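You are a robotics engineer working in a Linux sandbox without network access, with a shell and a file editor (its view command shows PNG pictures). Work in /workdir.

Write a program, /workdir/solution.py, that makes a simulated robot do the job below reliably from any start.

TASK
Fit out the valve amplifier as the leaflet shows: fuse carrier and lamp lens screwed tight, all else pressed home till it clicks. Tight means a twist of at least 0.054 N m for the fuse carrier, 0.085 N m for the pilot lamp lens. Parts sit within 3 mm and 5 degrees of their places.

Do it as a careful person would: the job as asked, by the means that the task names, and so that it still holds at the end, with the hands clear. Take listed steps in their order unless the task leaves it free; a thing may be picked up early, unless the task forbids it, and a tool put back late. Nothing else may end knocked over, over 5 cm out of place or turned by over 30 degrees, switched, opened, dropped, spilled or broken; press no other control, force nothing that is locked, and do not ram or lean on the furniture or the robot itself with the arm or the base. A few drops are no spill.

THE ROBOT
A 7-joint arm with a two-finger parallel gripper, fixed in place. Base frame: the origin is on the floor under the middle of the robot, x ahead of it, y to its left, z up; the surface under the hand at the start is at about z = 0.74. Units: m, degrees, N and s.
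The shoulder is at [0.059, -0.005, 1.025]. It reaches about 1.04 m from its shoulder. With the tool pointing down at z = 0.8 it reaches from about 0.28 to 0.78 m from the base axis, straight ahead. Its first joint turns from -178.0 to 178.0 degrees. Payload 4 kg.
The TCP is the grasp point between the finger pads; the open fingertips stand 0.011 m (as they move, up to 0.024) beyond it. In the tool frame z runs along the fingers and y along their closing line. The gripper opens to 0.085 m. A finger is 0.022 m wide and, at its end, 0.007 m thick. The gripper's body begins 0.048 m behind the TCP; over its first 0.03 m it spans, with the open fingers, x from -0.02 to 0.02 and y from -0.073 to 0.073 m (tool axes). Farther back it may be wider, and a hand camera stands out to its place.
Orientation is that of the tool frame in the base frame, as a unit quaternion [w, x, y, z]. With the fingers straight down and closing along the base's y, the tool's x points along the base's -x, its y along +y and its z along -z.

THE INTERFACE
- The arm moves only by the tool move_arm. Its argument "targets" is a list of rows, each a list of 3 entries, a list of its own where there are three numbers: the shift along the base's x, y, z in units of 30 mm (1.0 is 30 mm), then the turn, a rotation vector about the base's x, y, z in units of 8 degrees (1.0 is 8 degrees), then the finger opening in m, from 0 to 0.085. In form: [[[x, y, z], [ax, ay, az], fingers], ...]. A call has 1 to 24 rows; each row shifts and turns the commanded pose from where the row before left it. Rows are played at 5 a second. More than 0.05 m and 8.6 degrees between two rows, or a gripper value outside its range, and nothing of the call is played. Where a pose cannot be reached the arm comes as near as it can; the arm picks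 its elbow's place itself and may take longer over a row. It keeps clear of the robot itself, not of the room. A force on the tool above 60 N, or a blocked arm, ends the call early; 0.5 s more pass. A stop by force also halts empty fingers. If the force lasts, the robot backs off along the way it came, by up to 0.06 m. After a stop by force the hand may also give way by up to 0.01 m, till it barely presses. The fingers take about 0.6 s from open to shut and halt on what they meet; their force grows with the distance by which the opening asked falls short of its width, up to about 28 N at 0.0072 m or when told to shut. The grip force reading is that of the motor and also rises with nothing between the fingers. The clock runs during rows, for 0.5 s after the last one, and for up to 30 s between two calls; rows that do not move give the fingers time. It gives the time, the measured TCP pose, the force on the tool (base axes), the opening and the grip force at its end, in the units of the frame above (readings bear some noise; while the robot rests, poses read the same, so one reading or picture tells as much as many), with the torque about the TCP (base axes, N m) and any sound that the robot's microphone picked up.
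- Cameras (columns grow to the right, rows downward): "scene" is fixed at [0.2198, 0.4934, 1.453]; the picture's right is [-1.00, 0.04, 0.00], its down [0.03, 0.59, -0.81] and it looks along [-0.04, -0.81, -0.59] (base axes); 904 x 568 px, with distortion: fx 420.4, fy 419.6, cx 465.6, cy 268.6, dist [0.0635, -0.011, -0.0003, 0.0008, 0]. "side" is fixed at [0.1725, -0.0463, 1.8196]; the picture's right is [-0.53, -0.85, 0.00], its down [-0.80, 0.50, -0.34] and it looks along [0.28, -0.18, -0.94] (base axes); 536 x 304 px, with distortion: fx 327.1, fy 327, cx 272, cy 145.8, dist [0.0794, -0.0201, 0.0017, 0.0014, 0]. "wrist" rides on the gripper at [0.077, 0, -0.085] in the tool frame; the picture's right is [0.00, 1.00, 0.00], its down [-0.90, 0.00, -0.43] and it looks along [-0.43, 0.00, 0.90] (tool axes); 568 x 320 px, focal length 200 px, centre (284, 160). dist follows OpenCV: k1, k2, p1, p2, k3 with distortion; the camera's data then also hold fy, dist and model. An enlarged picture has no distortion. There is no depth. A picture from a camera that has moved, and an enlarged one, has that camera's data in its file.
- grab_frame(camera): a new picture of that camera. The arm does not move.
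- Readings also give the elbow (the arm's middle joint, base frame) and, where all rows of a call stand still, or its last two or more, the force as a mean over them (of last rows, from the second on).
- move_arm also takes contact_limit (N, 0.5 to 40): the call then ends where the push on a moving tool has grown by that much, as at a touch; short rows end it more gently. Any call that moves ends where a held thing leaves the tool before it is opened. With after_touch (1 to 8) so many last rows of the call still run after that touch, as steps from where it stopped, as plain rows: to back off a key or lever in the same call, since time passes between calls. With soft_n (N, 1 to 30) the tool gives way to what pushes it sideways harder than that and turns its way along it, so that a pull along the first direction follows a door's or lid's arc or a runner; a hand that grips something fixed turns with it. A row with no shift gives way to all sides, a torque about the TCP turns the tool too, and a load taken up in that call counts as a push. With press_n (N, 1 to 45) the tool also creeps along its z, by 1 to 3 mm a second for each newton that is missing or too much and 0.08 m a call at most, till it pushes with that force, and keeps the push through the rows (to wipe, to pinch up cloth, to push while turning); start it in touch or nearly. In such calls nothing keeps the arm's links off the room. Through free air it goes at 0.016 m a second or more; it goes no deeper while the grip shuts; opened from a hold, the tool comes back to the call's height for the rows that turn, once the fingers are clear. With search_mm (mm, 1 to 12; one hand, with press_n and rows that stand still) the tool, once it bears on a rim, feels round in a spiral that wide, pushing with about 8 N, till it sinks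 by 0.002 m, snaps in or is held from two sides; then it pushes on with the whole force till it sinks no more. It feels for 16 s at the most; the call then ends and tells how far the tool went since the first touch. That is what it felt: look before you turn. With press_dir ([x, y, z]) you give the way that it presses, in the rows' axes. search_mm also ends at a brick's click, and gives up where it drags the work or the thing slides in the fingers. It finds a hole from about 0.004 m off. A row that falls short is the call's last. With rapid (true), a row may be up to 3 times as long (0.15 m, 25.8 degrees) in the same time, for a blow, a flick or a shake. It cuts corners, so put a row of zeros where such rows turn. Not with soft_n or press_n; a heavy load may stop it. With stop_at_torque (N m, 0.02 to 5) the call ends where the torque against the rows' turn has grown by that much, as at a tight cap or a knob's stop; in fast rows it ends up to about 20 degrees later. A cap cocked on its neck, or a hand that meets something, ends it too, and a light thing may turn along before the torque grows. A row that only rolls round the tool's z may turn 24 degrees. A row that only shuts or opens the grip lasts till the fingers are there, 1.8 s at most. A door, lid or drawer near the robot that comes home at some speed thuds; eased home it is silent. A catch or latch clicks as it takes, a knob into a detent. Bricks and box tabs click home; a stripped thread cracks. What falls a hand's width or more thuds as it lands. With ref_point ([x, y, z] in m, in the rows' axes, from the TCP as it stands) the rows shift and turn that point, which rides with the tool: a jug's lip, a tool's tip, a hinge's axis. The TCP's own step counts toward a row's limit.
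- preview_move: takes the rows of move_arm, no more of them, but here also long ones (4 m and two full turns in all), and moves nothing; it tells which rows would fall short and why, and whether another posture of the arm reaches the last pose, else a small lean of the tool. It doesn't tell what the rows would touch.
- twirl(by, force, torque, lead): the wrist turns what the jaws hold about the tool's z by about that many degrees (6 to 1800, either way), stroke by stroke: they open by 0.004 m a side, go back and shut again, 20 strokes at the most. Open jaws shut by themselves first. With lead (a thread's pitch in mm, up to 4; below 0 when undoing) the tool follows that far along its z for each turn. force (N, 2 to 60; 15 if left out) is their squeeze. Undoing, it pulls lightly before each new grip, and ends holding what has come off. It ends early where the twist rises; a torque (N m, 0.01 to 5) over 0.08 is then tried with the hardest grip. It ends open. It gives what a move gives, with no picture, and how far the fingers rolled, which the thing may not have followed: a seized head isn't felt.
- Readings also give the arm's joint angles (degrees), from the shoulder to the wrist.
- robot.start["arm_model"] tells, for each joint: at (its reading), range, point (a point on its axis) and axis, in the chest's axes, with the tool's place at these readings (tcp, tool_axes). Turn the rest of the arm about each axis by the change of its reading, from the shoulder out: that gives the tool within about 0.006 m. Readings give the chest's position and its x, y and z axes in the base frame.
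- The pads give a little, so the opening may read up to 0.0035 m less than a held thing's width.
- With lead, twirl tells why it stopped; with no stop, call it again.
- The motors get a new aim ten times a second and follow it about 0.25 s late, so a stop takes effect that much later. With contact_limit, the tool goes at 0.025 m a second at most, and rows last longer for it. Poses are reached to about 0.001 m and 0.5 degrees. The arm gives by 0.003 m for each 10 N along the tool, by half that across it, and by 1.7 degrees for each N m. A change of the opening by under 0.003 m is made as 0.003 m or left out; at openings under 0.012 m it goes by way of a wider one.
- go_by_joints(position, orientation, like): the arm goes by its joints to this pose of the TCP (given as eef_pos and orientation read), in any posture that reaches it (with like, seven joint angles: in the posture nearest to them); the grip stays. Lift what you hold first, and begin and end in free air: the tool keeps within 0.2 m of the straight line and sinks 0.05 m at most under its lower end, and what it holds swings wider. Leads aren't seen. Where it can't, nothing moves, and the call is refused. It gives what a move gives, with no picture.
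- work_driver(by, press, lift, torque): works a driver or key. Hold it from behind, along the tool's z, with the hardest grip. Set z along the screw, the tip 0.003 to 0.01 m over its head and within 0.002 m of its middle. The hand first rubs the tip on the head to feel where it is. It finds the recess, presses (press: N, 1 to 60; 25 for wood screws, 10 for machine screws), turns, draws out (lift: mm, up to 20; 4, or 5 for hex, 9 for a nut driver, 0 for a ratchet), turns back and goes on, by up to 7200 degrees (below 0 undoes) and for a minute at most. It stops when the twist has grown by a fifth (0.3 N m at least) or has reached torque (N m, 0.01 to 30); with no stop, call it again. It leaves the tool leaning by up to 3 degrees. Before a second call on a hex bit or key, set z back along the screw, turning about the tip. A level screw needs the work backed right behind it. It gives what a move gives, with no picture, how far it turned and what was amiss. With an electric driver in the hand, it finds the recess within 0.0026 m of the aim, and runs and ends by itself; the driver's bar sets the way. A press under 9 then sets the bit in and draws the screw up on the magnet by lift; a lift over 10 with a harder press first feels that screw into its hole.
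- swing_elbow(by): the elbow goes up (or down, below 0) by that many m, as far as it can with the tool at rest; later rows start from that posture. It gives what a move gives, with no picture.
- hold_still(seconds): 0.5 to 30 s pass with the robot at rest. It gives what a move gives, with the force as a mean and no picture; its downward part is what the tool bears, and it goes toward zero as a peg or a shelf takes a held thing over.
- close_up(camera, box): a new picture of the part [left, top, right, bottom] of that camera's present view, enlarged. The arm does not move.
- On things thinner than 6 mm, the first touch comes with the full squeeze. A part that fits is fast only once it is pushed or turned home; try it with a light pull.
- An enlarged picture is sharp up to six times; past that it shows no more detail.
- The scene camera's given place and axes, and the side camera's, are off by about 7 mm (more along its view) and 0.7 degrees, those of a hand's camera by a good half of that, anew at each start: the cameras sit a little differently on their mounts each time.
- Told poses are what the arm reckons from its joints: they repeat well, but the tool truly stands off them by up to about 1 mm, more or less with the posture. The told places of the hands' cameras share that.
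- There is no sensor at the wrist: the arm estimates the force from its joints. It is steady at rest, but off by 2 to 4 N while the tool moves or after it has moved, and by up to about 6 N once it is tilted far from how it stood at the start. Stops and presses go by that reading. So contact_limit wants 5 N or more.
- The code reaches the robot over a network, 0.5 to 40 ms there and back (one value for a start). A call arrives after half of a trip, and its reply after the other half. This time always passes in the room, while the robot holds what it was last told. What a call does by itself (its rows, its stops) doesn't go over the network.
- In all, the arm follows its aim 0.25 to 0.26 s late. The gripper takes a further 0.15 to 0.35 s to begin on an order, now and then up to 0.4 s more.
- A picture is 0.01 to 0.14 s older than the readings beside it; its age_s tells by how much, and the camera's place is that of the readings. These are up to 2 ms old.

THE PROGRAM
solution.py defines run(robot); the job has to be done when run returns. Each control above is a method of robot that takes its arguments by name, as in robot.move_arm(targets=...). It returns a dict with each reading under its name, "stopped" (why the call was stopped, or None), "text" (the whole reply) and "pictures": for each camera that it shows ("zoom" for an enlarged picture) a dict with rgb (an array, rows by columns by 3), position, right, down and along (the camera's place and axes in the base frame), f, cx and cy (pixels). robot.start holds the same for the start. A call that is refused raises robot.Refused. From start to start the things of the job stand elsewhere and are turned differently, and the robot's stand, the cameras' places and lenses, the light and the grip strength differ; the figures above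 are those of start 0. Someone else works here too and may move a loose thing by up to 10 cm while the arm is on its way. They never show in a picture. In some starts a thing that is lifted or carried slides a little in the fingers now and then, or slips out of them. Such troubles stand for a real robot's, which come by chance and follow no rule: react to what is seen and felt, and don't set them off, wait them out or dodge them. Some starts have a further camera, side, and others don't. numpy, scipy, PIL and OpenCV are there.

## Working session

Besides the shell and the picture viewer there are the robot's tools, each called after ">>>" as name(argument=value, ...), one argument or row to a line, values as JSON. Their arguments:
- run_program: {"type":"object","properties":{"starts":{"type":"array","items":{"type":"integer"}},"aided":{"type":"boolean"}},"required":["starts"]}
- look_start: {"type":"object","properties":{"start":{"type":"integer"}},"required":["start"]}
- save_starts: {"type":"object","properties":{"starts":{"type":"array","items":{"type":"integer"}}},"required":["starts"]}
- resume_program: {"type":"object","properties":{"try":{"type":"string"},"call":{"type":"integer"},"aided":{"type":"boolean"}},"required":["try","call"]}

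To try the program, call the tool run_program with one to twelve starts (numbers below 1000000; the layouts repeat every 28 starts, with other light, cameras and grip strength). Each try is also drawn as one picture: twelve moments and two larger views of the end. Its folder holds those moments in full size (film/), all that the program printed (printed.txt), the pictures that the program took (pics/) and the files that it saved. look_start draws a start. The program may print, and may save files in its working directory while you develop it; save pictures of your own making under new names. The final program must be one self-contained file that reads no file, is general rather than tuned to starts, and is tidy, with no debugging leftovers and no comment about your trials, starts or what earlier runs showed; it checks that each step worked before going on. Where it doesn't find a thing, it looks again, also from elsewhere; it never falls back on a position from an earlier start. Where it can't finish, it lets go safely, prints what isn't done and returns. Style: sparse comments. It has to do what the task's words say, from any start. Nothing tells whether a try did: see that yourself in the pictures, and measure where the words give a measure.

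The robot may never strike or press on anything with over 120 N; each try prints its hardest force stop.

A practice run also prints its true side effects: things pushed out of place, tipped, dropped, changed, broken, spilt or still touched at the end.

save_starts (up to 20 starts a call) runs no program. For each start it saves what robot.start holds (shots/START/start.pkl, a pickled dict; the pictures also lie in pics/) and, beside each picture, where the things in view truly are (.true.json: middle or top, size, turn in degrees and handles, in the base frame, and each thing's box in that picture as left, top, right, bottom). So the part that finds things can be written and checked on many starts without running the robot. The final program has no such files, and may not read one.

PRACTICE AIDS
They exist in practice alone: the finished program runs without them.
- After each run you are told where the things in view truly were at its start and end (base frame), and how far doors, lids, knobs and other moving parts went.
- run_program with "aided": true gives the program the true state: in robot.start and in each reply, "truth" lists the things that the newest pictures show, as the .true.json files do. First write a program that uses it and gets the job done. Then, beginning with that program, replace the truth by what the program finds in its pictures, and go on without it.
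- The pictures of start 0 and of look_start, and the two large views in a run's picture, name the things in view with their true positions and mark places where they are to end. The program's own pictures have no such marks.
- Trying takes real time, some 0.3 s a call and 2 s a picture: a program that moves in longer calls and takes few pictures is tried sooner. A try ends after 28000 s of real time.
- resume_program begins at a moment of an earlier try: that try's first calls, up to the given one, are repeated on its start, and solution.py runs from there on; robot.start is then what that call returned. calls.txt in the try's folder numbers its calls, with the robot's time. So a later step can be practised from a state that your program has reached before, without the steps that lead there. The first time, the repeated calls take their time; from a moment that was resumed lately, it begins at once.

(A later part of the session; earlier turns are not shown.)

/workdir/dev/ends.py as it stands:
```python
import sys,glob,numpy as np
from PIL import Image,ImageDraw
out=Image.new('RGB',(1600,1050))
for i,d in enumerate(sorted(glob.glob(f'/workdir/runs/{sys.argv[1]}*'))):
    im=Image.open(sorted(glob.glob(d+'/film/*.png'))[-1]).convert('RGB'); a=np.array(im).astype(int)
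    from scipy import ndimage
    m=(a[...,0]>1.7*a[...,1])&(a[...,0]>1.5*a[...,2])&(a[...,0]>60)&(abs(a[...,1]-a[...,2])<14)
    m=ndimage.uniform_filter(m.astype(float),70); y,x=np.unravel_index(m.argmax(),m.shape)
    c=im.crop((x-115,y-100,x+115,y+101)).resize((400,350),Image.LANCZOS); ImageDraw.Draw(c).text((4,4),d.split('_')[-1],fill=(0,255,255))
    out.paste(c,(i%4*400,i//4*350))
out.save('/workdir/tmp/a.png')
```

>>> run_program(
  starts=[3024,3026,3027,3029,3031,3033,3034,3035,3036,3038,3040,3041],
  aided=false,
)

```text
start 3024: the program ran to its end; ended at 1752 s after 864 calls; force stops 0; side effects: none; picture: runs/037_start3024/film.png
truly, at the start (base frame, m): valve shield middle [0.677, 0.015, 0.754], turned 132.0 degrees; small valve middle [0.812, -0.027, 0.79], turned -135.0 degrees; valve shield middle [0.629, -0.002, 0.754], turned 106.0 degrees; small valve middle [0.765, -0.074, 0.79], turned -135.0 degrees; fluted knob middle [0.349, -0.325, 0.749], turned 139.0 degrees; valve shield middle [0.819, 0.045, 0.763], turned 70.0 degrees; black-based power valve middle [0.823, -0.266, 0.769], turned -118.0 degrees; black-based power valve middle [0.778, -0.226, 0.769], turned -56.0 degrees; small valve middle [0.718, -0.12, 0.79], turned -135.0 degrees; brown-based rectifier valve middle [0.815, -0.123, 0.804], turned -135.0 degrees; fuse carrier middle [0.273, -0.652, 0.756], turned -41.0 degrees; pilot bulb middle [0.299, -0.61, 0.788], turned -135.0 degrees; fluted knob middle [0.169, -0.487, 0.749], turned -92.0 degrees; pilot lamp lens middle [0.214, -0.525, 0.769], turned -135.0 degrees; fluted knob middle [0.147, -0.557, 0.749], turned 1.0 degrees; fluted knob middle [0.238, -0.409, 0.749], turned -51.0 degrees
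truly, at the end (base frame, m): valve shield middle [0.62, -0.293, 0.834], turned -122.0 degrees; small valve middle [0.62, -0.293, 0.833], turned -165.0 degrees; valve shield middle [0.657, -0.257, 0.834], turned 151.0 degrees; small valve middle [0.583, -0.33, 0.833], turned -164.0 degrees; fluted knob middle [0.578, -0.25, 0.816], turned 155.0 degrees; valve shield middle [0.583, -0.33, 0.834], turned 110.0 degrees; black-based power valve middle [0.497, -0.422, 0.838], turned -140.0 degrees; black-based power valve middle [0.544, -0.375, 0.838], turned -104.0 degrees; small valve middle [0.657, -0.257, 0.833], turned -150.0 degrees; brown-based rectifier valve middle [0.582, -0.442, 0.845], turned -165.0 degrees; fuse carrier middle [0.542, -0.482, 0.804], turned -2.0 degrees; fluted knob middle [0.544, -0.284, 0.816], turned -47.0 degrees; pilot lamp lens middle [0.443, -0.385, 0.819], turned -111.0 degrees; fluted knob middle [0.511, -0.318, 0.816], turned 61.0 degrees; fluted knob middle [0.477, -0.352, 0.816], turned -36.0 degrees; fluted knob middle [0.612, -0.216, 0.816], turned 30.0 degrees
valve shield, ECC83 3: it does not find its way in
handle, left grommets: the handle slipped out

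start 3026: the program ran to its end; ended at 1604 s after 803 calls; force stops 0; side effects: none; picture: runs/037_start3026/film.png
truly, at the start (base frame, m): valve shield middle [0.214, 0.6, 0.784], turned -45.0 degrees; small valve middle [0.168, 0.741, 0.79], turned -45.0 degrees; valve shield middle [0.146, 0.531, 0.754], turned -89.0 degrees; small valve middle [0.215, 0.694, 0.79], turned -45.0 degrees; fluted knob middle [0.493, 0.243, 0.749], turned 156.0 degrees; valve shield middle [0.046, 0.644, 0.754], turned 104.0 degrees; black-based power valve middle [0.218, 0.791, 0.797], turned -45.0 degrees; black-based power valve middle [0.351, 0.673, 0.77], turned -133.0 degrees; small valve middle [0.262, 0.648, 0.79], turned -45.0 degrees; brown-based rectifier valve middle [0.264, 0.744, 0.804], turned -45.0 degrees; fuse carrier middle [0.77, 0.146, 0.749], turned -136.0 degrees; pilot bulb middle [0.752, 0.229, 0.788], turned -45.0 degrees; fluted knob middle [0.7, 0.075, 0.749], turned 47.0 degrees; pilot lamp lens middle [0.593, 0.13, 0.755], turned 89.0 degrees; fluted knob middle [0.55, 0.191, 0.749], turned -68.0 degrees; fluted knob middle [0.547, 0.272, 0.763], turned -109.0 degrees
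truly, at the end (base frame, m): valve shield middle [0.398, 0.586, 0.834], turned -61.0 degrees; small valve middle [0.471, 0.513, 0.833], turned -78.0 degrees; valve shield middle [0.435, 0.55, 0.834], turned -52.0 degrees; small valve middle [0.398, 0.587, 0.833], turned -60.0 degrees; fluted knob middle [0.392, 0.508, 0.816], turned -176.0 degrees; valve shield middle [0.472, 0.513, 0.834], turned -130.0 degrees; black-based power valve middle [0.517, 0.473, 0.838], turned -90.0 degrees; black-based power valve middle [0.564, 0.427, 0.838], turned -117.0 degrees; small valve middle [0.435, 0.55, 0.833], turned -61.0 degrees; brown-based rectifier valve middle [0.584, 0.511, 0.845], turned -74.0 degrees; fuse carrier middle [0.623, 0.472, 0.804], turned 105.0 degrees; pilot bulb middle [0.527, 0.373, 0.814], turned -16.0 degrees; fluted knob middle [0.426, 0.474, 0.816], turned 92.0 degrees; pilot lamp lens middle [0.527, 0.373, 0.819], turned 126.0 degrees; fluted knob middle [0.46, 0.44, 0.816], turned -35.0 degrees; fluted knob middle [0.493, 0.406, 0.816], turned -109.0 degrees
black knob, dial 3: the black knob slipped out

start 3027: the program ran to its end; ended at 1474 s after 738 calls; force stops 0; side effects: none; picture: runs/037_start3027/film.png
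truly, at the start (base frame, m): valve shield middle [0.521, -0.1, 0.754], turned -129.0 degrees; small valve middle [0.741, -0.098, 0.79], turned -135.0 degrees; valve shield middle [0.62, -0.003, 0.754], turned -37.0 degrees; small valve middle [0.694, -0.144, 0.79], turned -135.0 degrees; fluted knob middle [0.261, -0.466, 0.763], turned 92.0 degrees; valve shield middle [0.583, -0.048, 0.754], turned 2.0 degrees; black-based power valve middle [0.879, -0.138, 0.762], turned 7.0 degrees; black-based power valve middle [0.697, -0.24, 0.797], turned -135.0 degrees; small valve middle [0.648, -0.191, 0.79], turned -135.0 degrees; brown-based rectifier valve middle [0.744, -0.194, 0.804], turned -135.0 degrees; fuse carrier middle [0.204, -0.743, 0.749], turned -97.0 degrees; pilot bulb middle [0.228, -0.681, 0.788], turned -135.0 degrees; fluted knob middle [0.185, -0.499, 0.749], turned -179.0 degrees; pilot lamp lens middle [0.288, -0.426, 0.769], turned 118.0 degrees; fluted knob middle [0.117, -0.526, 0.749], turned 116.0 degrees; fluted knob middle [0.204, -0.416, 0.749], turned 98.0 degrees
truly, at the end (base frame, m): valve shield middle [0.586, -0.328, 0.834], turned 139.0 degrees; small valve middle [0.513, -0.401, 0.833], turned -165.0 degrees; valve shield middle [0.513, -0.401, 0.834], turned 173.0 degrees; small valve middle [0.586, -0.327, 0.833], turned -150.0 degrees; fluted knob middle [0.474, -0.355, 0.816], turned 107.0 degrees; valve shield middle [0.549, -0.364, 0.834], turned 126.0 degrees; black-based power valve middle [0.426, -0.492, 0.838], turned -112.0 degrees; black-based power valve middle [0.473, -0.446, 0.838], turned -165.0 degrees; small valve middle [0.549, -0.364, 0.833], turned -151.0 degrees; brown-based rectifier valve middle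 [0.511, -0.513, 0.845], turned -165.0 degrees; fuse carrier middle [0.472, -0.552, 0.804], turned 35.0 degrees; fluted knob middle [0.44, -0.389, 0.816], turned -164.0 degrees; pilot lamp lens middle [0.373, -0.456, 0.819], turned 126.0 degrees; fluted knob middle [0.508, -0.321, 0.816], turned 176.0 degrees; fluted knob middle [0.542, -0.287, 0.816], turned 143.0 degrees; fluted knob middle [0.406, -0.423, 0.816], turned -104.0 degrees
cream knob, dial 1: a cream knob seems to have been moved
cream knob, dial 5: a cream knob is not where it was

start 3029: the program ran to its end; ended at 1425 s after 698 calls; force stops 0; side effects: none; picture: runs/037_start3029/film.png
truly, at the start (base frame, m): valve shield middle [0.621, 0.005, 0.754], turned -153.0 degrees; small valve middle [0.776, -0.062, 0.79], turned -135.0 degrees; valve shield middle [0.645, 0.093, 0.754], turned 116.0 degrees; small valve middle [0.73, -0.109, 0.79], turned -135.0 degrees; fluted knob middle [0.201, -0.412, 0.749], turned -43.0 degrees; valve shield middle [0.575, -0.053, 0.754], turned -11.0 degrees; black-based power valve middle [0.826, -0.112, 0.797], turned -135.0 degrees; black-based power valve middle [0.557, -0.127, 0.755], turned 153.0 degrees; small valve middle [0.683, -0.156, 0.79], turned -135.0 degrees; brown-based rectifier valve middle [0.779, -0.158, 0.804], turned -135.0 degrees; fuse carrier middle [0.241, -0.723, 0.749], turned 16.0 degrees; pilot bulb middle [0.264, -0.646, 0.788], turned -135.0 degrees; fluted knob middle [0.111, -0.582, 0.749], turned -61.0 degrees; pilot lamp lens middle [0.26, -0.397, 0.755], turned -83.0 degrees; fluted knob middle [0.163, -0.455, 0.749], turned 74.0 degrees; fluted knob middle [0.161, -0.531, 0.749], turned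 -29.0 degrees
truly, at the end (base frame, m): valve shield middle [0.622, -0.292, 0.834], turned 117.0 degrees; small valve middle [0.585, -0.329, 0.833], turned -166.0 degrees; valve shield middle [0.548, -0.366, 0.834], turned 145.0 degrees; small valve middle [0.548, -0.366, 0.833], turned -150.0 degrees; fluted knob middle [0.543, -0.286, 0.816], turned 2.0 degrees; valve shield middle [0.585, -0.329, 0.834], turned 123.0 degrees; black-based power valve middle [0.508, -0.411, 0.838], turned -165.0 degrees; black-based power valve middle [0.462, -0.457, 0.838], turned 127.0 degrees; small valve middle [0.622, -0.292, 0.833], turned -151.0 degrees; brown-based rectifier valve middle [0.547, -0.477, 0.845], turned -165.0 degrees; fuse carrier middle [0.507, -0.517, 0.804], turned 129.0 degrees; fluted knob middle [0.475, -0.354, 0.816], turned 28.0 degrees; pilot lamp lens middle [0.408, -0.421, 0.819], turned -60.0 degrees; fluted knob middle [0.509, -0.32, 0.816], turned 119.0 degrees; fluted knob middle [0.441, -0.387, 0.816], turned -29.0 degrees; fluted knob middle [0.577, -0.252, 0.816], turned 55.0 degrees
cream knob, dial 1: a cream knob seems to have been moved

start 3031: the program ran to its end; ended at 1431 s after 694 calls; force stops 0; side effects: none; picture: runs/037_start3031/film.png
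truly, at the start (base frame, m): valve shield middle [0.214, 0.6, 0.784], turned -45.0 degrees; small valve middle [0.168, 0.741, 0.79], turned -45.0 degrees; valve shield middle [0.186, 0.541, 0.754], turned -86.0 degrees; small valve middle [0.215, 0.694, 0.79], turned -45.0 degrees; fluted knob middle [0.681, 0.083, 0.749], turned -45.0 degrees; valve shield middle [0.074, 0.601, 0.754], turned -14.0 degrees; black-based power valve middle [0.264, 0.53, 0.769], turned 39.0 degrees; black-based power valve middle [0.387, 0.729, 0.769], turned 106.0 degrees; small valve middle [0.262, 0.648, 0.79], turned -45.0 degrees; brown-based rectifier valve middle [0.264, 0.744, 0.804], turned -45.0 degrees; fuse carrier middle [0.794, 0.271, 0.778], turned -45.0 degrees; pilot bulb middle [0.752, 0.229, 0.788], turned -45.0 degrees; fluted knob middle [0.497, 0.303, 0.763], turned -65.0 degrees; pilot lamp lens middle [0.503, 0.2, 0.755], turned -171.0 degrees; fluted knob middle [0.622, 0.13, 0.749], turned -143.0 degrees; fluted knob middle [0.567, 0.147, 0.749], turned 110.0 degrees
truly, at the end (base frame, m): valve shield middle [0.398, 0.586, 0.834], turned -60.0 degrees; small valve middle [0.472, 0.513, 0.833], turned -75.0 degrees; valve shield middle [0.435, 0.55, 0.834], turned -41.0 degrees; small valve middle [0.435, 0.549, 0.833], turned -59.0 degrees; fluted knob middle [0.46, 0.44, 0.816], turned -60.0 degrees; valve shield middle [0.472, 0.513, 0.834], turned -139.0 degrees; black-based power valve middle [0.564, 0.427, 0.838], turned -162.0 degrees; black-based power valve middle [0.517, 0.473, 0.838], turned -35.0 degrees; small valve middle [0.398, 0.586, 0.833], turned -60.0 degrees; brown-based rectifier valve middle [0.584, 0.512, 0.845], turned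 -74.0 degrees; fuse carrier middle [0.623, 0.472, 0.804], turned -9.0 degrees; fluted knob middle [0.426, 0.474, 0.816], turned -64.0 degrees; pilot lamp lens middle [0.527, 0.373, 0.819], turned -148.0 degrees; fluted knob middle [0.392, 0.508, 0.816], turned -113.0 degrees; fluted knob middle [0.358, 0.542, 0.816], turned 155.0 degrees; fluted knob middle [0.494, 0.406, 0.816], turned -26.0 degrees
black knob, dial 2: a black knob seems to have been moved
handle, right grommets: a handle seems to have been moved

start 3033: the program ran to its end; ended at 1335 s after 681 calls; force stops 0; side effects: none; picture: runs/037_start3033/film.png
truly, at the start (base frame, m): valve shield middle [0.629, -0.05, 0.754], turned 136.0 degrees; small valve middle [0.812, -0.027, 0.79], turned -135.0 degrees; valve shield middle [0.602, 0.014, 0.754], turned 140.0 degrees; small valve middle [0.765, -0.074, 0.79], turned -135.0 degrees; fluted knob middle [0.322, -0.291, 0.749], turned 2.0 degrees; valve shield middle [0.734, 0.107, 0.754], turned 45.0 degrees; black-based power valve middle [0.861, -0.076, 0.797], turned -135.0 degrees; black-based power valve middle [0.768, -0.17, 0.797], turned -135.0 degrees; small valve middle [0.718, -0.12, 0.79], turned -135.0 degrees; brown-based rectifier valve middle [0.815, -0.123, 0.804], turned -135.0 degrees; fuse carrier middle [0.252, -0.669, 0.749], turned 107.0 degrees; fluted knob middle [0.362, -0.451, 0.763], turned -43.0 degrees; pilot lamp lens middle [0.336, -0.392, 0.769], turned 30.0 degrees; fluted knob middle [0.157, -0.454, 0.749], turned 61.0 degrees; fluted knob middle [0.137, -0.519, 0.749], turned 143.0 degrees; fluted knob middle [0.246, -0.421, 0.749], turned -77.0 degrees
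truly, at the end (base frame, m): valve shield middle [0.583, -0.33, 0.834], turned 72.0 degrees; small valve middle [0.583, -0.33, 0.833], turned -164.0 degrees; valve shield middle [0.62, -0.294, 0.834], turned -85.0 degrees; small valve middle [0.656, -0.257, 0.833], turned -165.0 degrees; fluted knob middle [0.544, -0.284, 0.816], turned 17.0 degrees; valve shield middle [0.657, -0.257, 0.834], turned 144.0 degrees; black-based power valve middle [0.496, -0.422, 0.838], turned -180.0 degrees; black-based power valve middle [0.544, -0.375, 0.838], turned -165.0 degrees; small valve middle [0.62, -0.294, 0.833], turned -152.0 degrees; brown-based rectifier valve middle [0.582, -0.443, 0.845], turned -165.0 degrees; fuse carrier middle [0.542, -0.482, 0.804], turned 140.0 degrees; fluted knob middle [0.51, -0.318, 0.816], turned 3.0 degrees; pilot lamp lens middle [0.443, -0.385, 0.819], turned 51.0 degrees; fluted knob middle [0.578, -0.25, 0.816], turned 106.0 degrees; fluted knob middle [0.612, -0.216, 0.816], turned -157.0 degrees; fluted knob middle [0.476, -0.352, 0.816], turned -63.0 degrees

start 3034: the program ran to its end; ended at 1434 s after 703 calls; force stops 0; side effects: none; picture: runs/037_start3034/film.png
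truly, at the start (base frame, m): valve shield middle [0.636, -0.108, 0.784], turned -135.0 degrees; small valve middle [0.776, -0.062, 0.79], turned -135.0 degrees; valve shield middle [0.656, 0.05, 0.754], turned -155.0 degrees; small valve middle [0.73, -0.109, 0.79], turned -135.0 degrees; fluted knob middle [0.207, -0.421, 0.749], turned 48.0 degrees; valve shield middle [0.581, -0.075, 0.754], turned 6.0 degrees; black-based power valve middle [0.678, -0.226, 0.791], turned 147.0 degrees; black-based power valve middle [0.744, -0.262, 0.769], turned -73.0 degrees; small valve middle [0.683, -0.156, 0.79], turned -135.0 degrees; brown-based rectifier valve middle [0.779, -0.158, 0.804], turned -135.0 degrees; fuse carrier middle [0.306, -0.688, 0.778], turned -135.0 degrees; pilot bulb middle [0.264, -0.646, 0.788], turned -135.0 degrees; fluted knob middle [0.088, -0.525, 0.749], turned 33.0 degrees; pilot lamp lens middle [0.122, -0.598, 0.755], turned -87.0 degrees; fluted knob middle [0.239, -0.45, 0.749], turned -159.0 degrees; fluted knob middle [0.164, -0.505, 0.749], turned 111.0 degrees
truly, at the end (base frame, m): valve shield middle [0.622, -0.292, 0.834], turned -151.0 degrees; small valve middle [0.548, -0.366, 0.833], turned -165.0 degrees; valve shield middle [0.585, -0.329, 0.834], turned -127.0 degrees; small valve middle [0.586, -0.329, 0.833], turned -142.0 degrees; fluted knob middle [0.509, -0.32, 0.816], turned 93.0 degrees; valve shield middle [0.548, -0.366, 0.834], turned 163.0 degrees; black-based power valve middle [0.508, -0.411, 0.838], turned 113.0 degrees; black-based power valve middle [0.462, -0.458, 0.838], turned 69.0 degrees; small valve middle [0.622, -0.292, 0.833], turned -151.0 degrees; brown-based rectifier valve middle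 [0.547, -0.477, 0.844], turned -165.0 degrees; fuse carrier middle [0.507, -0.517, 0.804], turned -100.0 degrees; fluted knob middle [0.543, -0.286, 0.816], turned 93.0 degrees; pilot lamp lens middle [0.408, -0.421, 0.819], turned -20.0 degrees; fluted knob middle [0.475, -0.354, 0.816], turned -159.0 degrees; fluted knob middle [0.577, -0.252, 0.816], turned 156.0 degrees; fluted knob middle [0.441, -0.388, 0.816], turned -113.0 degrees
valve shield, ECC83 2: it does not find its way in

start 3035: the program ran to its end; ended at 1731 s after 831 calls; force stops 0; side effects: none; picture: runs/037_start3035/film.png
truly, at the start (base frame, m): valve shield middle [0.615, -0.028, 0.754], turned -10.0 degrees; small valve middle [0.812, -0.027, 0.79], turned -135.0 degrees; valve shield middle [0.711, 0.127, 0.754], turned 91.0 degrees; small valve middle [0.765, -0.074, 0.79], turned -135.0 degrees; fluted knob middle [0.274, -0.405, 0.749], turned 134.0 degrees; valve shield middle [0.656, -0.095, 0.768], turned -26.0 degrees; black-based power valve middle [0.965, -0.085, 0.755], turned 32.0 degrees; black-based power valve middle [0.768, -0.17, 0.797], turned -135.0 degrees; small valve middle [0.718, -0.12, 0.79], turned -135.0 degrees; brown-based rectifier valve middle [0.815, -0.123, 0.804], turned -135.0 degrees; fuse carrier middle [0.317, -0.693, 0.757], turned -71.0 degrees; pilot bulb middle [0.299, -0.61, 0.788], turned -135.0 degrees; fluted knob middle [0.177, -0.425, 0.749], turned -52.0 degrees; pilot lamp lens middle [0.141, -0.511, 0.755], turned -30.0 degrees; fluted knob middle [0.209, -0.45, 0.749], turned -50.0 degrees; fluted knob middle [0.201, -0.601, 0.749], turned 180.0 degrees
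truly, at the end (base frame, m): valve shield middle [0.583, -0.33, 0.834], turned 121.0 degrees; small valve middle [0.583, -0.33, 0.833], turned -165.0 degrees; valve shield middle [0.657, -0.257, 0.834], turned 140.0 degrees; small valve middle [0.657, -0.257, 0.833], turned -165.0 degrees; fluted knob middle [0.544, -0.284, 0.816], turned 165.0 degrees; valve shield middle [0.62, -0.293, 0.834], turned 147.0 degrees; black-based power valve middle [0.497, -0.422, 0.838], turned 50.0 degrees; black-based power valve middle [0.543, -0.375, 0.838], turned -165.0 degrees; small valve middle [0.62, -0.293, 0.833], turned -150.0 degrees; brown-based rectifier valve middle [0.582, -0.442, 0.845], turned -165.0 degrees; fuse carrier middle [0.542, -0.481, 0.804], turned -95.0 degrees; fluted knob middle [0.578, -0.25, 0.816], turned -6.0 degrees; pilot lamp lens middle [0.443, -0.385, 0.819], turned 6.0 degrees; fluted knob middle [0.51, -0.318, 0.816], turned -1.0 degrees; fluted knob middle [0.477, -0.352, 0.816], turned -105.0 degrees; fluted knob middle [0.612, -0.216, 0.816], turned 179.0 degrees
fuse carrier, FUSE: the fuse carrier slipped out
black knob, dial 4: a black knob seems to have been moved
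black knob, dial 4: a black knob is not where it was

start 3036: the program ran to its end; ended at 1514 s after 748 calls; force stops 0; side effects: none; picture: runs/037_start3036/film.png
truly, at the start (base frame, m): valve shield middle [0.6, -0.144, 0.784], turned -135.0 degrees; small valve middle [0.741, -0.098, 0.79], turned -135.0 degrees; valve shield middle [0.584, -0.013, 0.754], turned -31.0 degrees; small valve middle [0.694, -0.144, 0.79], turned -135.0 degrees; fluted knob middle [0.303, -0.518, 0.763], turned -4.0 degrees; valve shield middle [0.518, -0.121, 0.754], turned 171.0 degrees; black-based power valve middle [0.791, -0.147, 0.797], turned -135.0 degrees; black-based power valve middle [0.76, -0.353, 0.77], turned 140.0 degrees; small valve middle [0.648, -0.191, 0.79], turned -135.0 degrees; brown-based rectifier valve middle [0.928, -0.112, 0.758], turned -3.0 degrees; fuse carrier middle [0.207, -0.76, 0.749], turned -74.0 degrees; pilot bulb middle [0.228, -0.681, 0.788], turned -135.0 degrees; fluted knob middle [0.052, -0.571, 0.749], turned -92.0 degrees; pilot lamp lens middle [0.113, -0.559, 0.752], turned 35.0 degrees; fluted knob middle [0.142, -0.496, 0.749], turned -68.0 degrees; fluted knob middle [0.217, -0.381, 0.749], turned -108.0 degrees
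truly, at the end (base frame, m): valve shield middle [0.586, -0.327, 0.834], turned -151.0 degrees; small valve middle [0.513, -0.401, 0.833], turned -165.0 degrees; valve shield middle [0.513, -0.401, 0.834], turned -125.0 degrees; small valve middle [0.586, -0.327, 0.833], turned -151.0 degrees; fluted knob middle [0.44, -0.389, 0.816], turned 56.0 degrees; valve shield middle [0.55, -0.364, 0.834], turned 157.0 degrees; black-based power valve middle [0.473, -0.446, 0.838], turned -164.0 degrees; black-based power valve middle [0.426, -0.493, 0.838], turned 171.0 degrees; small valve middle [0.55, -0.364, 0.833], turned -150.0 degrees; brown-based rectifier valve middle [0.511, -0.512, 0.845], turned -11.0 degrees; fuse carrier middle [0.472, -0.552, 0.804], turned 26.0 degrees; fluted knob middle [0.508, -0.321, 0.816], turned -32.0 degrees; pilot lamp lens middle [0.373, -0.456, 0.819], turned -129.0 degrees; fluted knob middle [0.474, -0.355, 0.816], turned -38.0 degrees; fluted knob middle [0.406, -0.423, 0.816], turned -94.0 degrees; fluted knob middle [0.542, -0.287, 0.816], turned -13.0 degrees

start 3038: the program ran to its end; ended at 1597 s after 797 calls; force stops 0; side effects: none; picture: runs/037_start3038/film.png
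truly, at the start (base frame, m): valve shield middle [0.625, -0.048, 0.754], turned -46.0 degrees; small valve middle [0.741, -0.098, 0.79], turned -135.0 degrees; valve shield middle [0.574, -0.081, 0.754], turned 84.0 degrees; small valve middle [0.694, -0.144, 0.79], turned -135.0 degrees; fluted knob middle [0.278, -0.513, 0.763], turned 133.0 degrees; valve shield middle [0.67, 0.008, 0.754], turned 88.0 degrees; black-based power valve middle [0.872, -0.135, 0.755], turned 45.0 degrees; black-based power valve middle [0.561, -0.16, 0.768], turned 61.0 degrees; small valve middle [0.648, -0.191, 0.79], turned -135.0 degrees; brown-based rectifier valve middle [0.744, -0.194, 0.804], turned -135.0 degrees; fuse carrier middle [0.258, -0.817, 0.749], turned 144.0 degrees; pilot bulb middle [0.228, -0.681, 0.788], turned -135.0 degrees; fluted knob middle [0.111, -0.493, 0.749], turned 38.0 degrees; pilot lamp lens middle [0.081, -0.545, 0.755], turned 121.0 degrees; fluted knob middle [0.177, -0.465, 0.749], turned 128.0 degrees; fluted knob middle [0.205, -0.412, 0.749], turned 65.0 degrees
truly, at the end (base frame, m): valve shield middle [0.513, -0.401, 0.834], turned 169.0 degrees; small valve middle [0.513, -0.401, 0.833], turned -165.0 degrees; valve shield middle [0.55, -0.364, 0.834], turned -69.0 degrees; small valve middle [0.586, -0.327, 0.833], turned -150.0 degrees; fluted knob middle [0.44, -0.389, 0.816], turned 147.0 degrees; valve shield middle [0.586, -0.328, 0.834], turned 124.0 degrees; black-based power valve middle [0.426, -0.493, 0.838], turned -125.0 degrees; black-based power valve middle [0.473, -0.446, 0.838], turned -61.0 degrees; small valve middle [0.549, -0.364, 0.833], turned -153.0 degrees; brown-based rectifier valve middle [0.511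, -0.513, 0.845], turned -165.0 degrees; fuse carrier middle [0.472, -0.552, 0.804], turned 111.0 degrees; fluted knob middle [0.474, -0.355, 0.816], turned 83.0 degrees; pilot lamp lens middle [0.373, -0.456, 0.819], turned 158.0 degrees; fluted knob middle [0.508, -0.321, 0.816], turned 173.0 degrees; fluted knob middle [0.542, -0.287, 0.816], turned 110.0 degrees; fluted knob middle [0.406, -0.423, 0.816], turned 55.0 degrees
power valve, left 6V6: the power valve slipped out

start 3040: the program ran to its end; ended at 2993 s after 1538 calls; force stops 0; side effects: none; picture: runs/037_start3040/film.png
truly, at the start (base frame, m): valve shield middle [0.524, -0.072, 0.754], turned -151.0 degrees; small valve middle [0.741, -0.098, 0.79], turned -135.0 degrees; valve shield middle [0.565, -0.116, 0.754], turned 151.0 degrees; small valve middle [0.694, -0.144, 0.79], turned -135.0 degrees; fluted knob middle [0.264, -0.5, 0.763], turned 8.0 degrees; valve shield middle [0.64, 0.016, 0.754], turned 65.0 degrees; black-based power valve middle [0.791, -0.147, 0.797], turned -135.0 degrees; black-based power valve middle [0.747, -0.342, 0.77], turned -136.0 degrees; small valve middle [0.648, -0.191, 0.79], turned -135.0 degrees; brown-based rectifier valve middle [0.744, -0.194, 0.804], turned -135.0 degrees; fuse carrier middle [0.271, -0.723, 0.778], turned -135.0 degrees; pilot bulb middle [0.228, -0.681, 0.788], turned -135.0 degrees; fluted knob middle [0.284, -0.402, 0.749], turned 50.0 degrees; pilot lamp lens middle [0.08, -0.558, 0.755], turned 102.0 degrees; fluted knob middle [0.207, -0.461, 0.75], turned 175.0 degrees; fluted knob middle [0.103, -0.518, 0.749], turned -64.0 degrees
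truly, at the end (base frame, m): valve shield middle [0.586, -0.327, 0.834], turned 86.0 degrees; small valve middle [0.513, -0.401, 0.833], turned -166.0 degrees; valve shield middle [0.513, -0.401, 0.834], turned 18.0 degrees; small valve middle [0.586, -0.327, 0.833], turned -153.0 degrees; fluted knob middle [0.508, -0.321, 0.816], turned 54.0 degrees; valve shield middle [0.55, -0.364, 0.834], turned -132.0 degrees; black-based power valve middle [0.473, -0.446, 0.838], turned -165.0 degrees; black-based power valve middle [0.788, -0.387, 0.756], turned 136.0 degrees; small valve middle [0.55, -0.364, 0.833], turned -151.0 degrees; brown-based rectifier valve middle [0.512, -0.512, 0.845], turned -164.0 degrees; fuse carrier middle [0.472, -0.552, 0.804], turned -99.0 degrees; fluted knob middle [0.474, -0.355, 0.816], turned 50.0 degrees; pilot lamp lens middle [0.373, -0.456, 0.819], turned 140.0 degrees; fluted knob middle [0.44, -0.389, 0.816], turned 150.0 degrees; fluted knob middle [0.406, -0.423, 0.816], turned -19.0 degrees; fluted knob middle [0.542, -0.287, 0.816], turned 20.0 degrees
valve shield, ECC83 3: the valve shield slipped out
power valve, right 6V6: the power valve slipped out
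power valve, right 6V6: the power valve is out of the hand's reach
power valve, right 6V6: the power valve is out of the hand's reach
power valve, right 6V6: a power valve is not where it was
power valve, right 6V6: a power valve is not where it was
power valve, right 6V6: a power valve is not where it was
power valve, right 6V6: a power valve is not where it was
power valve, right 6V6: a power valve is not where it was
power valve, right 6V6: the power valve is out of the hand's reach
not done: power valve, right 6V6

start 3041: the program ran to its end; ended at 1499 s after 738 calls; force stops 0; side effects: none; picture: runs/037_start3041/film.png
truly, at the start (base frame, m): valve shield middle [0.734, -0.013, 0.761], turned 100.0 degrees; small valve middle [0.847, -0.062, 0.79], turned -135.0 degrees; valve shield middle [0.655, -0.026, 0.754], turned -174.0 degrees; small valve middle [0.8, -0.109, 0.79], turned -135.0 degrees; fluted knob middle [0.412, -0.484, 0.763], turned -135.0 degrees; valve shield middle [0.722, 0.053, 0.754], turned 60.0 degrees; black-based power valve middle [0.848, -0.29, 0.769], turned -103.0 degrees; black-based power valve middle [0.803, -0.205, 0.797], turned -135.0 degrees; small valve middle [0.754, -0.156, 0.79], turned -135.0 degrees; brown-based rectifier valve middle [0.637, -0.158, 0.772], turned -58.0 degrees; fuse carrier middle [0.377, -0.688, 0.778], turned -135.0 degrees; pilot bulb middle [0.334, -0.646, 0.788], turned -135.0 degrees; fluted knob middle [0.22, -0.523, 0.749], turned -150.0 degrees; pilot lamp lens middle [0.192, -0.558, 0.755], turned 37.0 degrees; fluted knob middle [0.333, -0.425, 0.749], turned 64.0 degrees; fluted knob middle [0.354, -0.352, 0.749], turned 88.0 degrees
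truly, at the end (base frame, m): valve shield middle [0.656, -0.329, 0.834], turned 124.0 degrees; small valve middle [0.619, -0.366, 0.833], turned -165.0 degrees; valve shield middle [0.692, -0.292, 0.834], turned 119.0 degrees; small valve middle [0.655, -0.329, 0.833], turned -151.0 degrees; fluted knob middle [0.546, -0.354, 0.816], turned -102.0 degrees; valve shield middle [0.619, -0.366, 0.834], turned 119.0 degrees; black-based power valve middle [0.532, -0.458, 0.838], turned 170.0 degrees; black-based power valve middle [0.579, -0.411, 0.838], turned -165.0 degrees; small valve middle [0.692, -0.292, 0.833], turned -151.0 degrees; brown-based rectifier valve middle [0.617, -0.477, 0.845], turned 174.0 degrees; fuse carrier middle [0.578, -0.517, 0.804], turned -117.0 degrees; fluted knob middle [0.614, -0.286, 0.816], turned -105.0 degrees; pilot lamp lens middle [0.479, -0.421, 0.819], turned 60.0 degrees; fluted knob middle [0.58, -0.32, 0.816], turned 80.0 degrees; fluted knob middle [0.648, -0.252, 0.816], turned 103.0 degrees; fluted knob middle [0.512, -0.388, 0.816], turned 42.0 degrees
black knob, dial 4: a black knob seems to have been moved
black knob, dial 4: a black knob is not where it was
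```

```bash
cd /workdir && python3 dev/ends.py 037; ls runs/037_start3040 runs/037_start3040/film; wc -l runs/037_start3040/calls.txt; cat runs/037_start3040/printed.txt
```

```text
runs/037_start3040:
calls.txt
film
film.png
pics
printed.txt
solution.py

runs/037_start3040/film:
00_0s.png
01_50s.png
02_108s.png
03_191s.png
04_425s.png
05_657s.png
06_1062s.png
07_1317s.png
08_1625s.png
09_2002s.png
10_2466s.png
11_2993s.png
1538 runs/037_start3040/calls.txt
valve shield, ECC83 3: the valve shield slipped out
power valve, right 6V6: the power valve slipped out
power valve, right 6V6: the power valve is out of the hand's reach
power valve, right 6V6: the power valve is out of the hand's reach
power valve, right 6V6: a power valve is not where it was
power valve, right 6V6: a power valve is not where it was
power valve, right 6V6: a power valve is not where it was
power valve, right 6V6: a power valve is not where it was
power valve, right 6V6: a power valve is not where it was
power valve, right 6V6: the power valve is out of the hand's reach
not done: power valve, right 6V6
```

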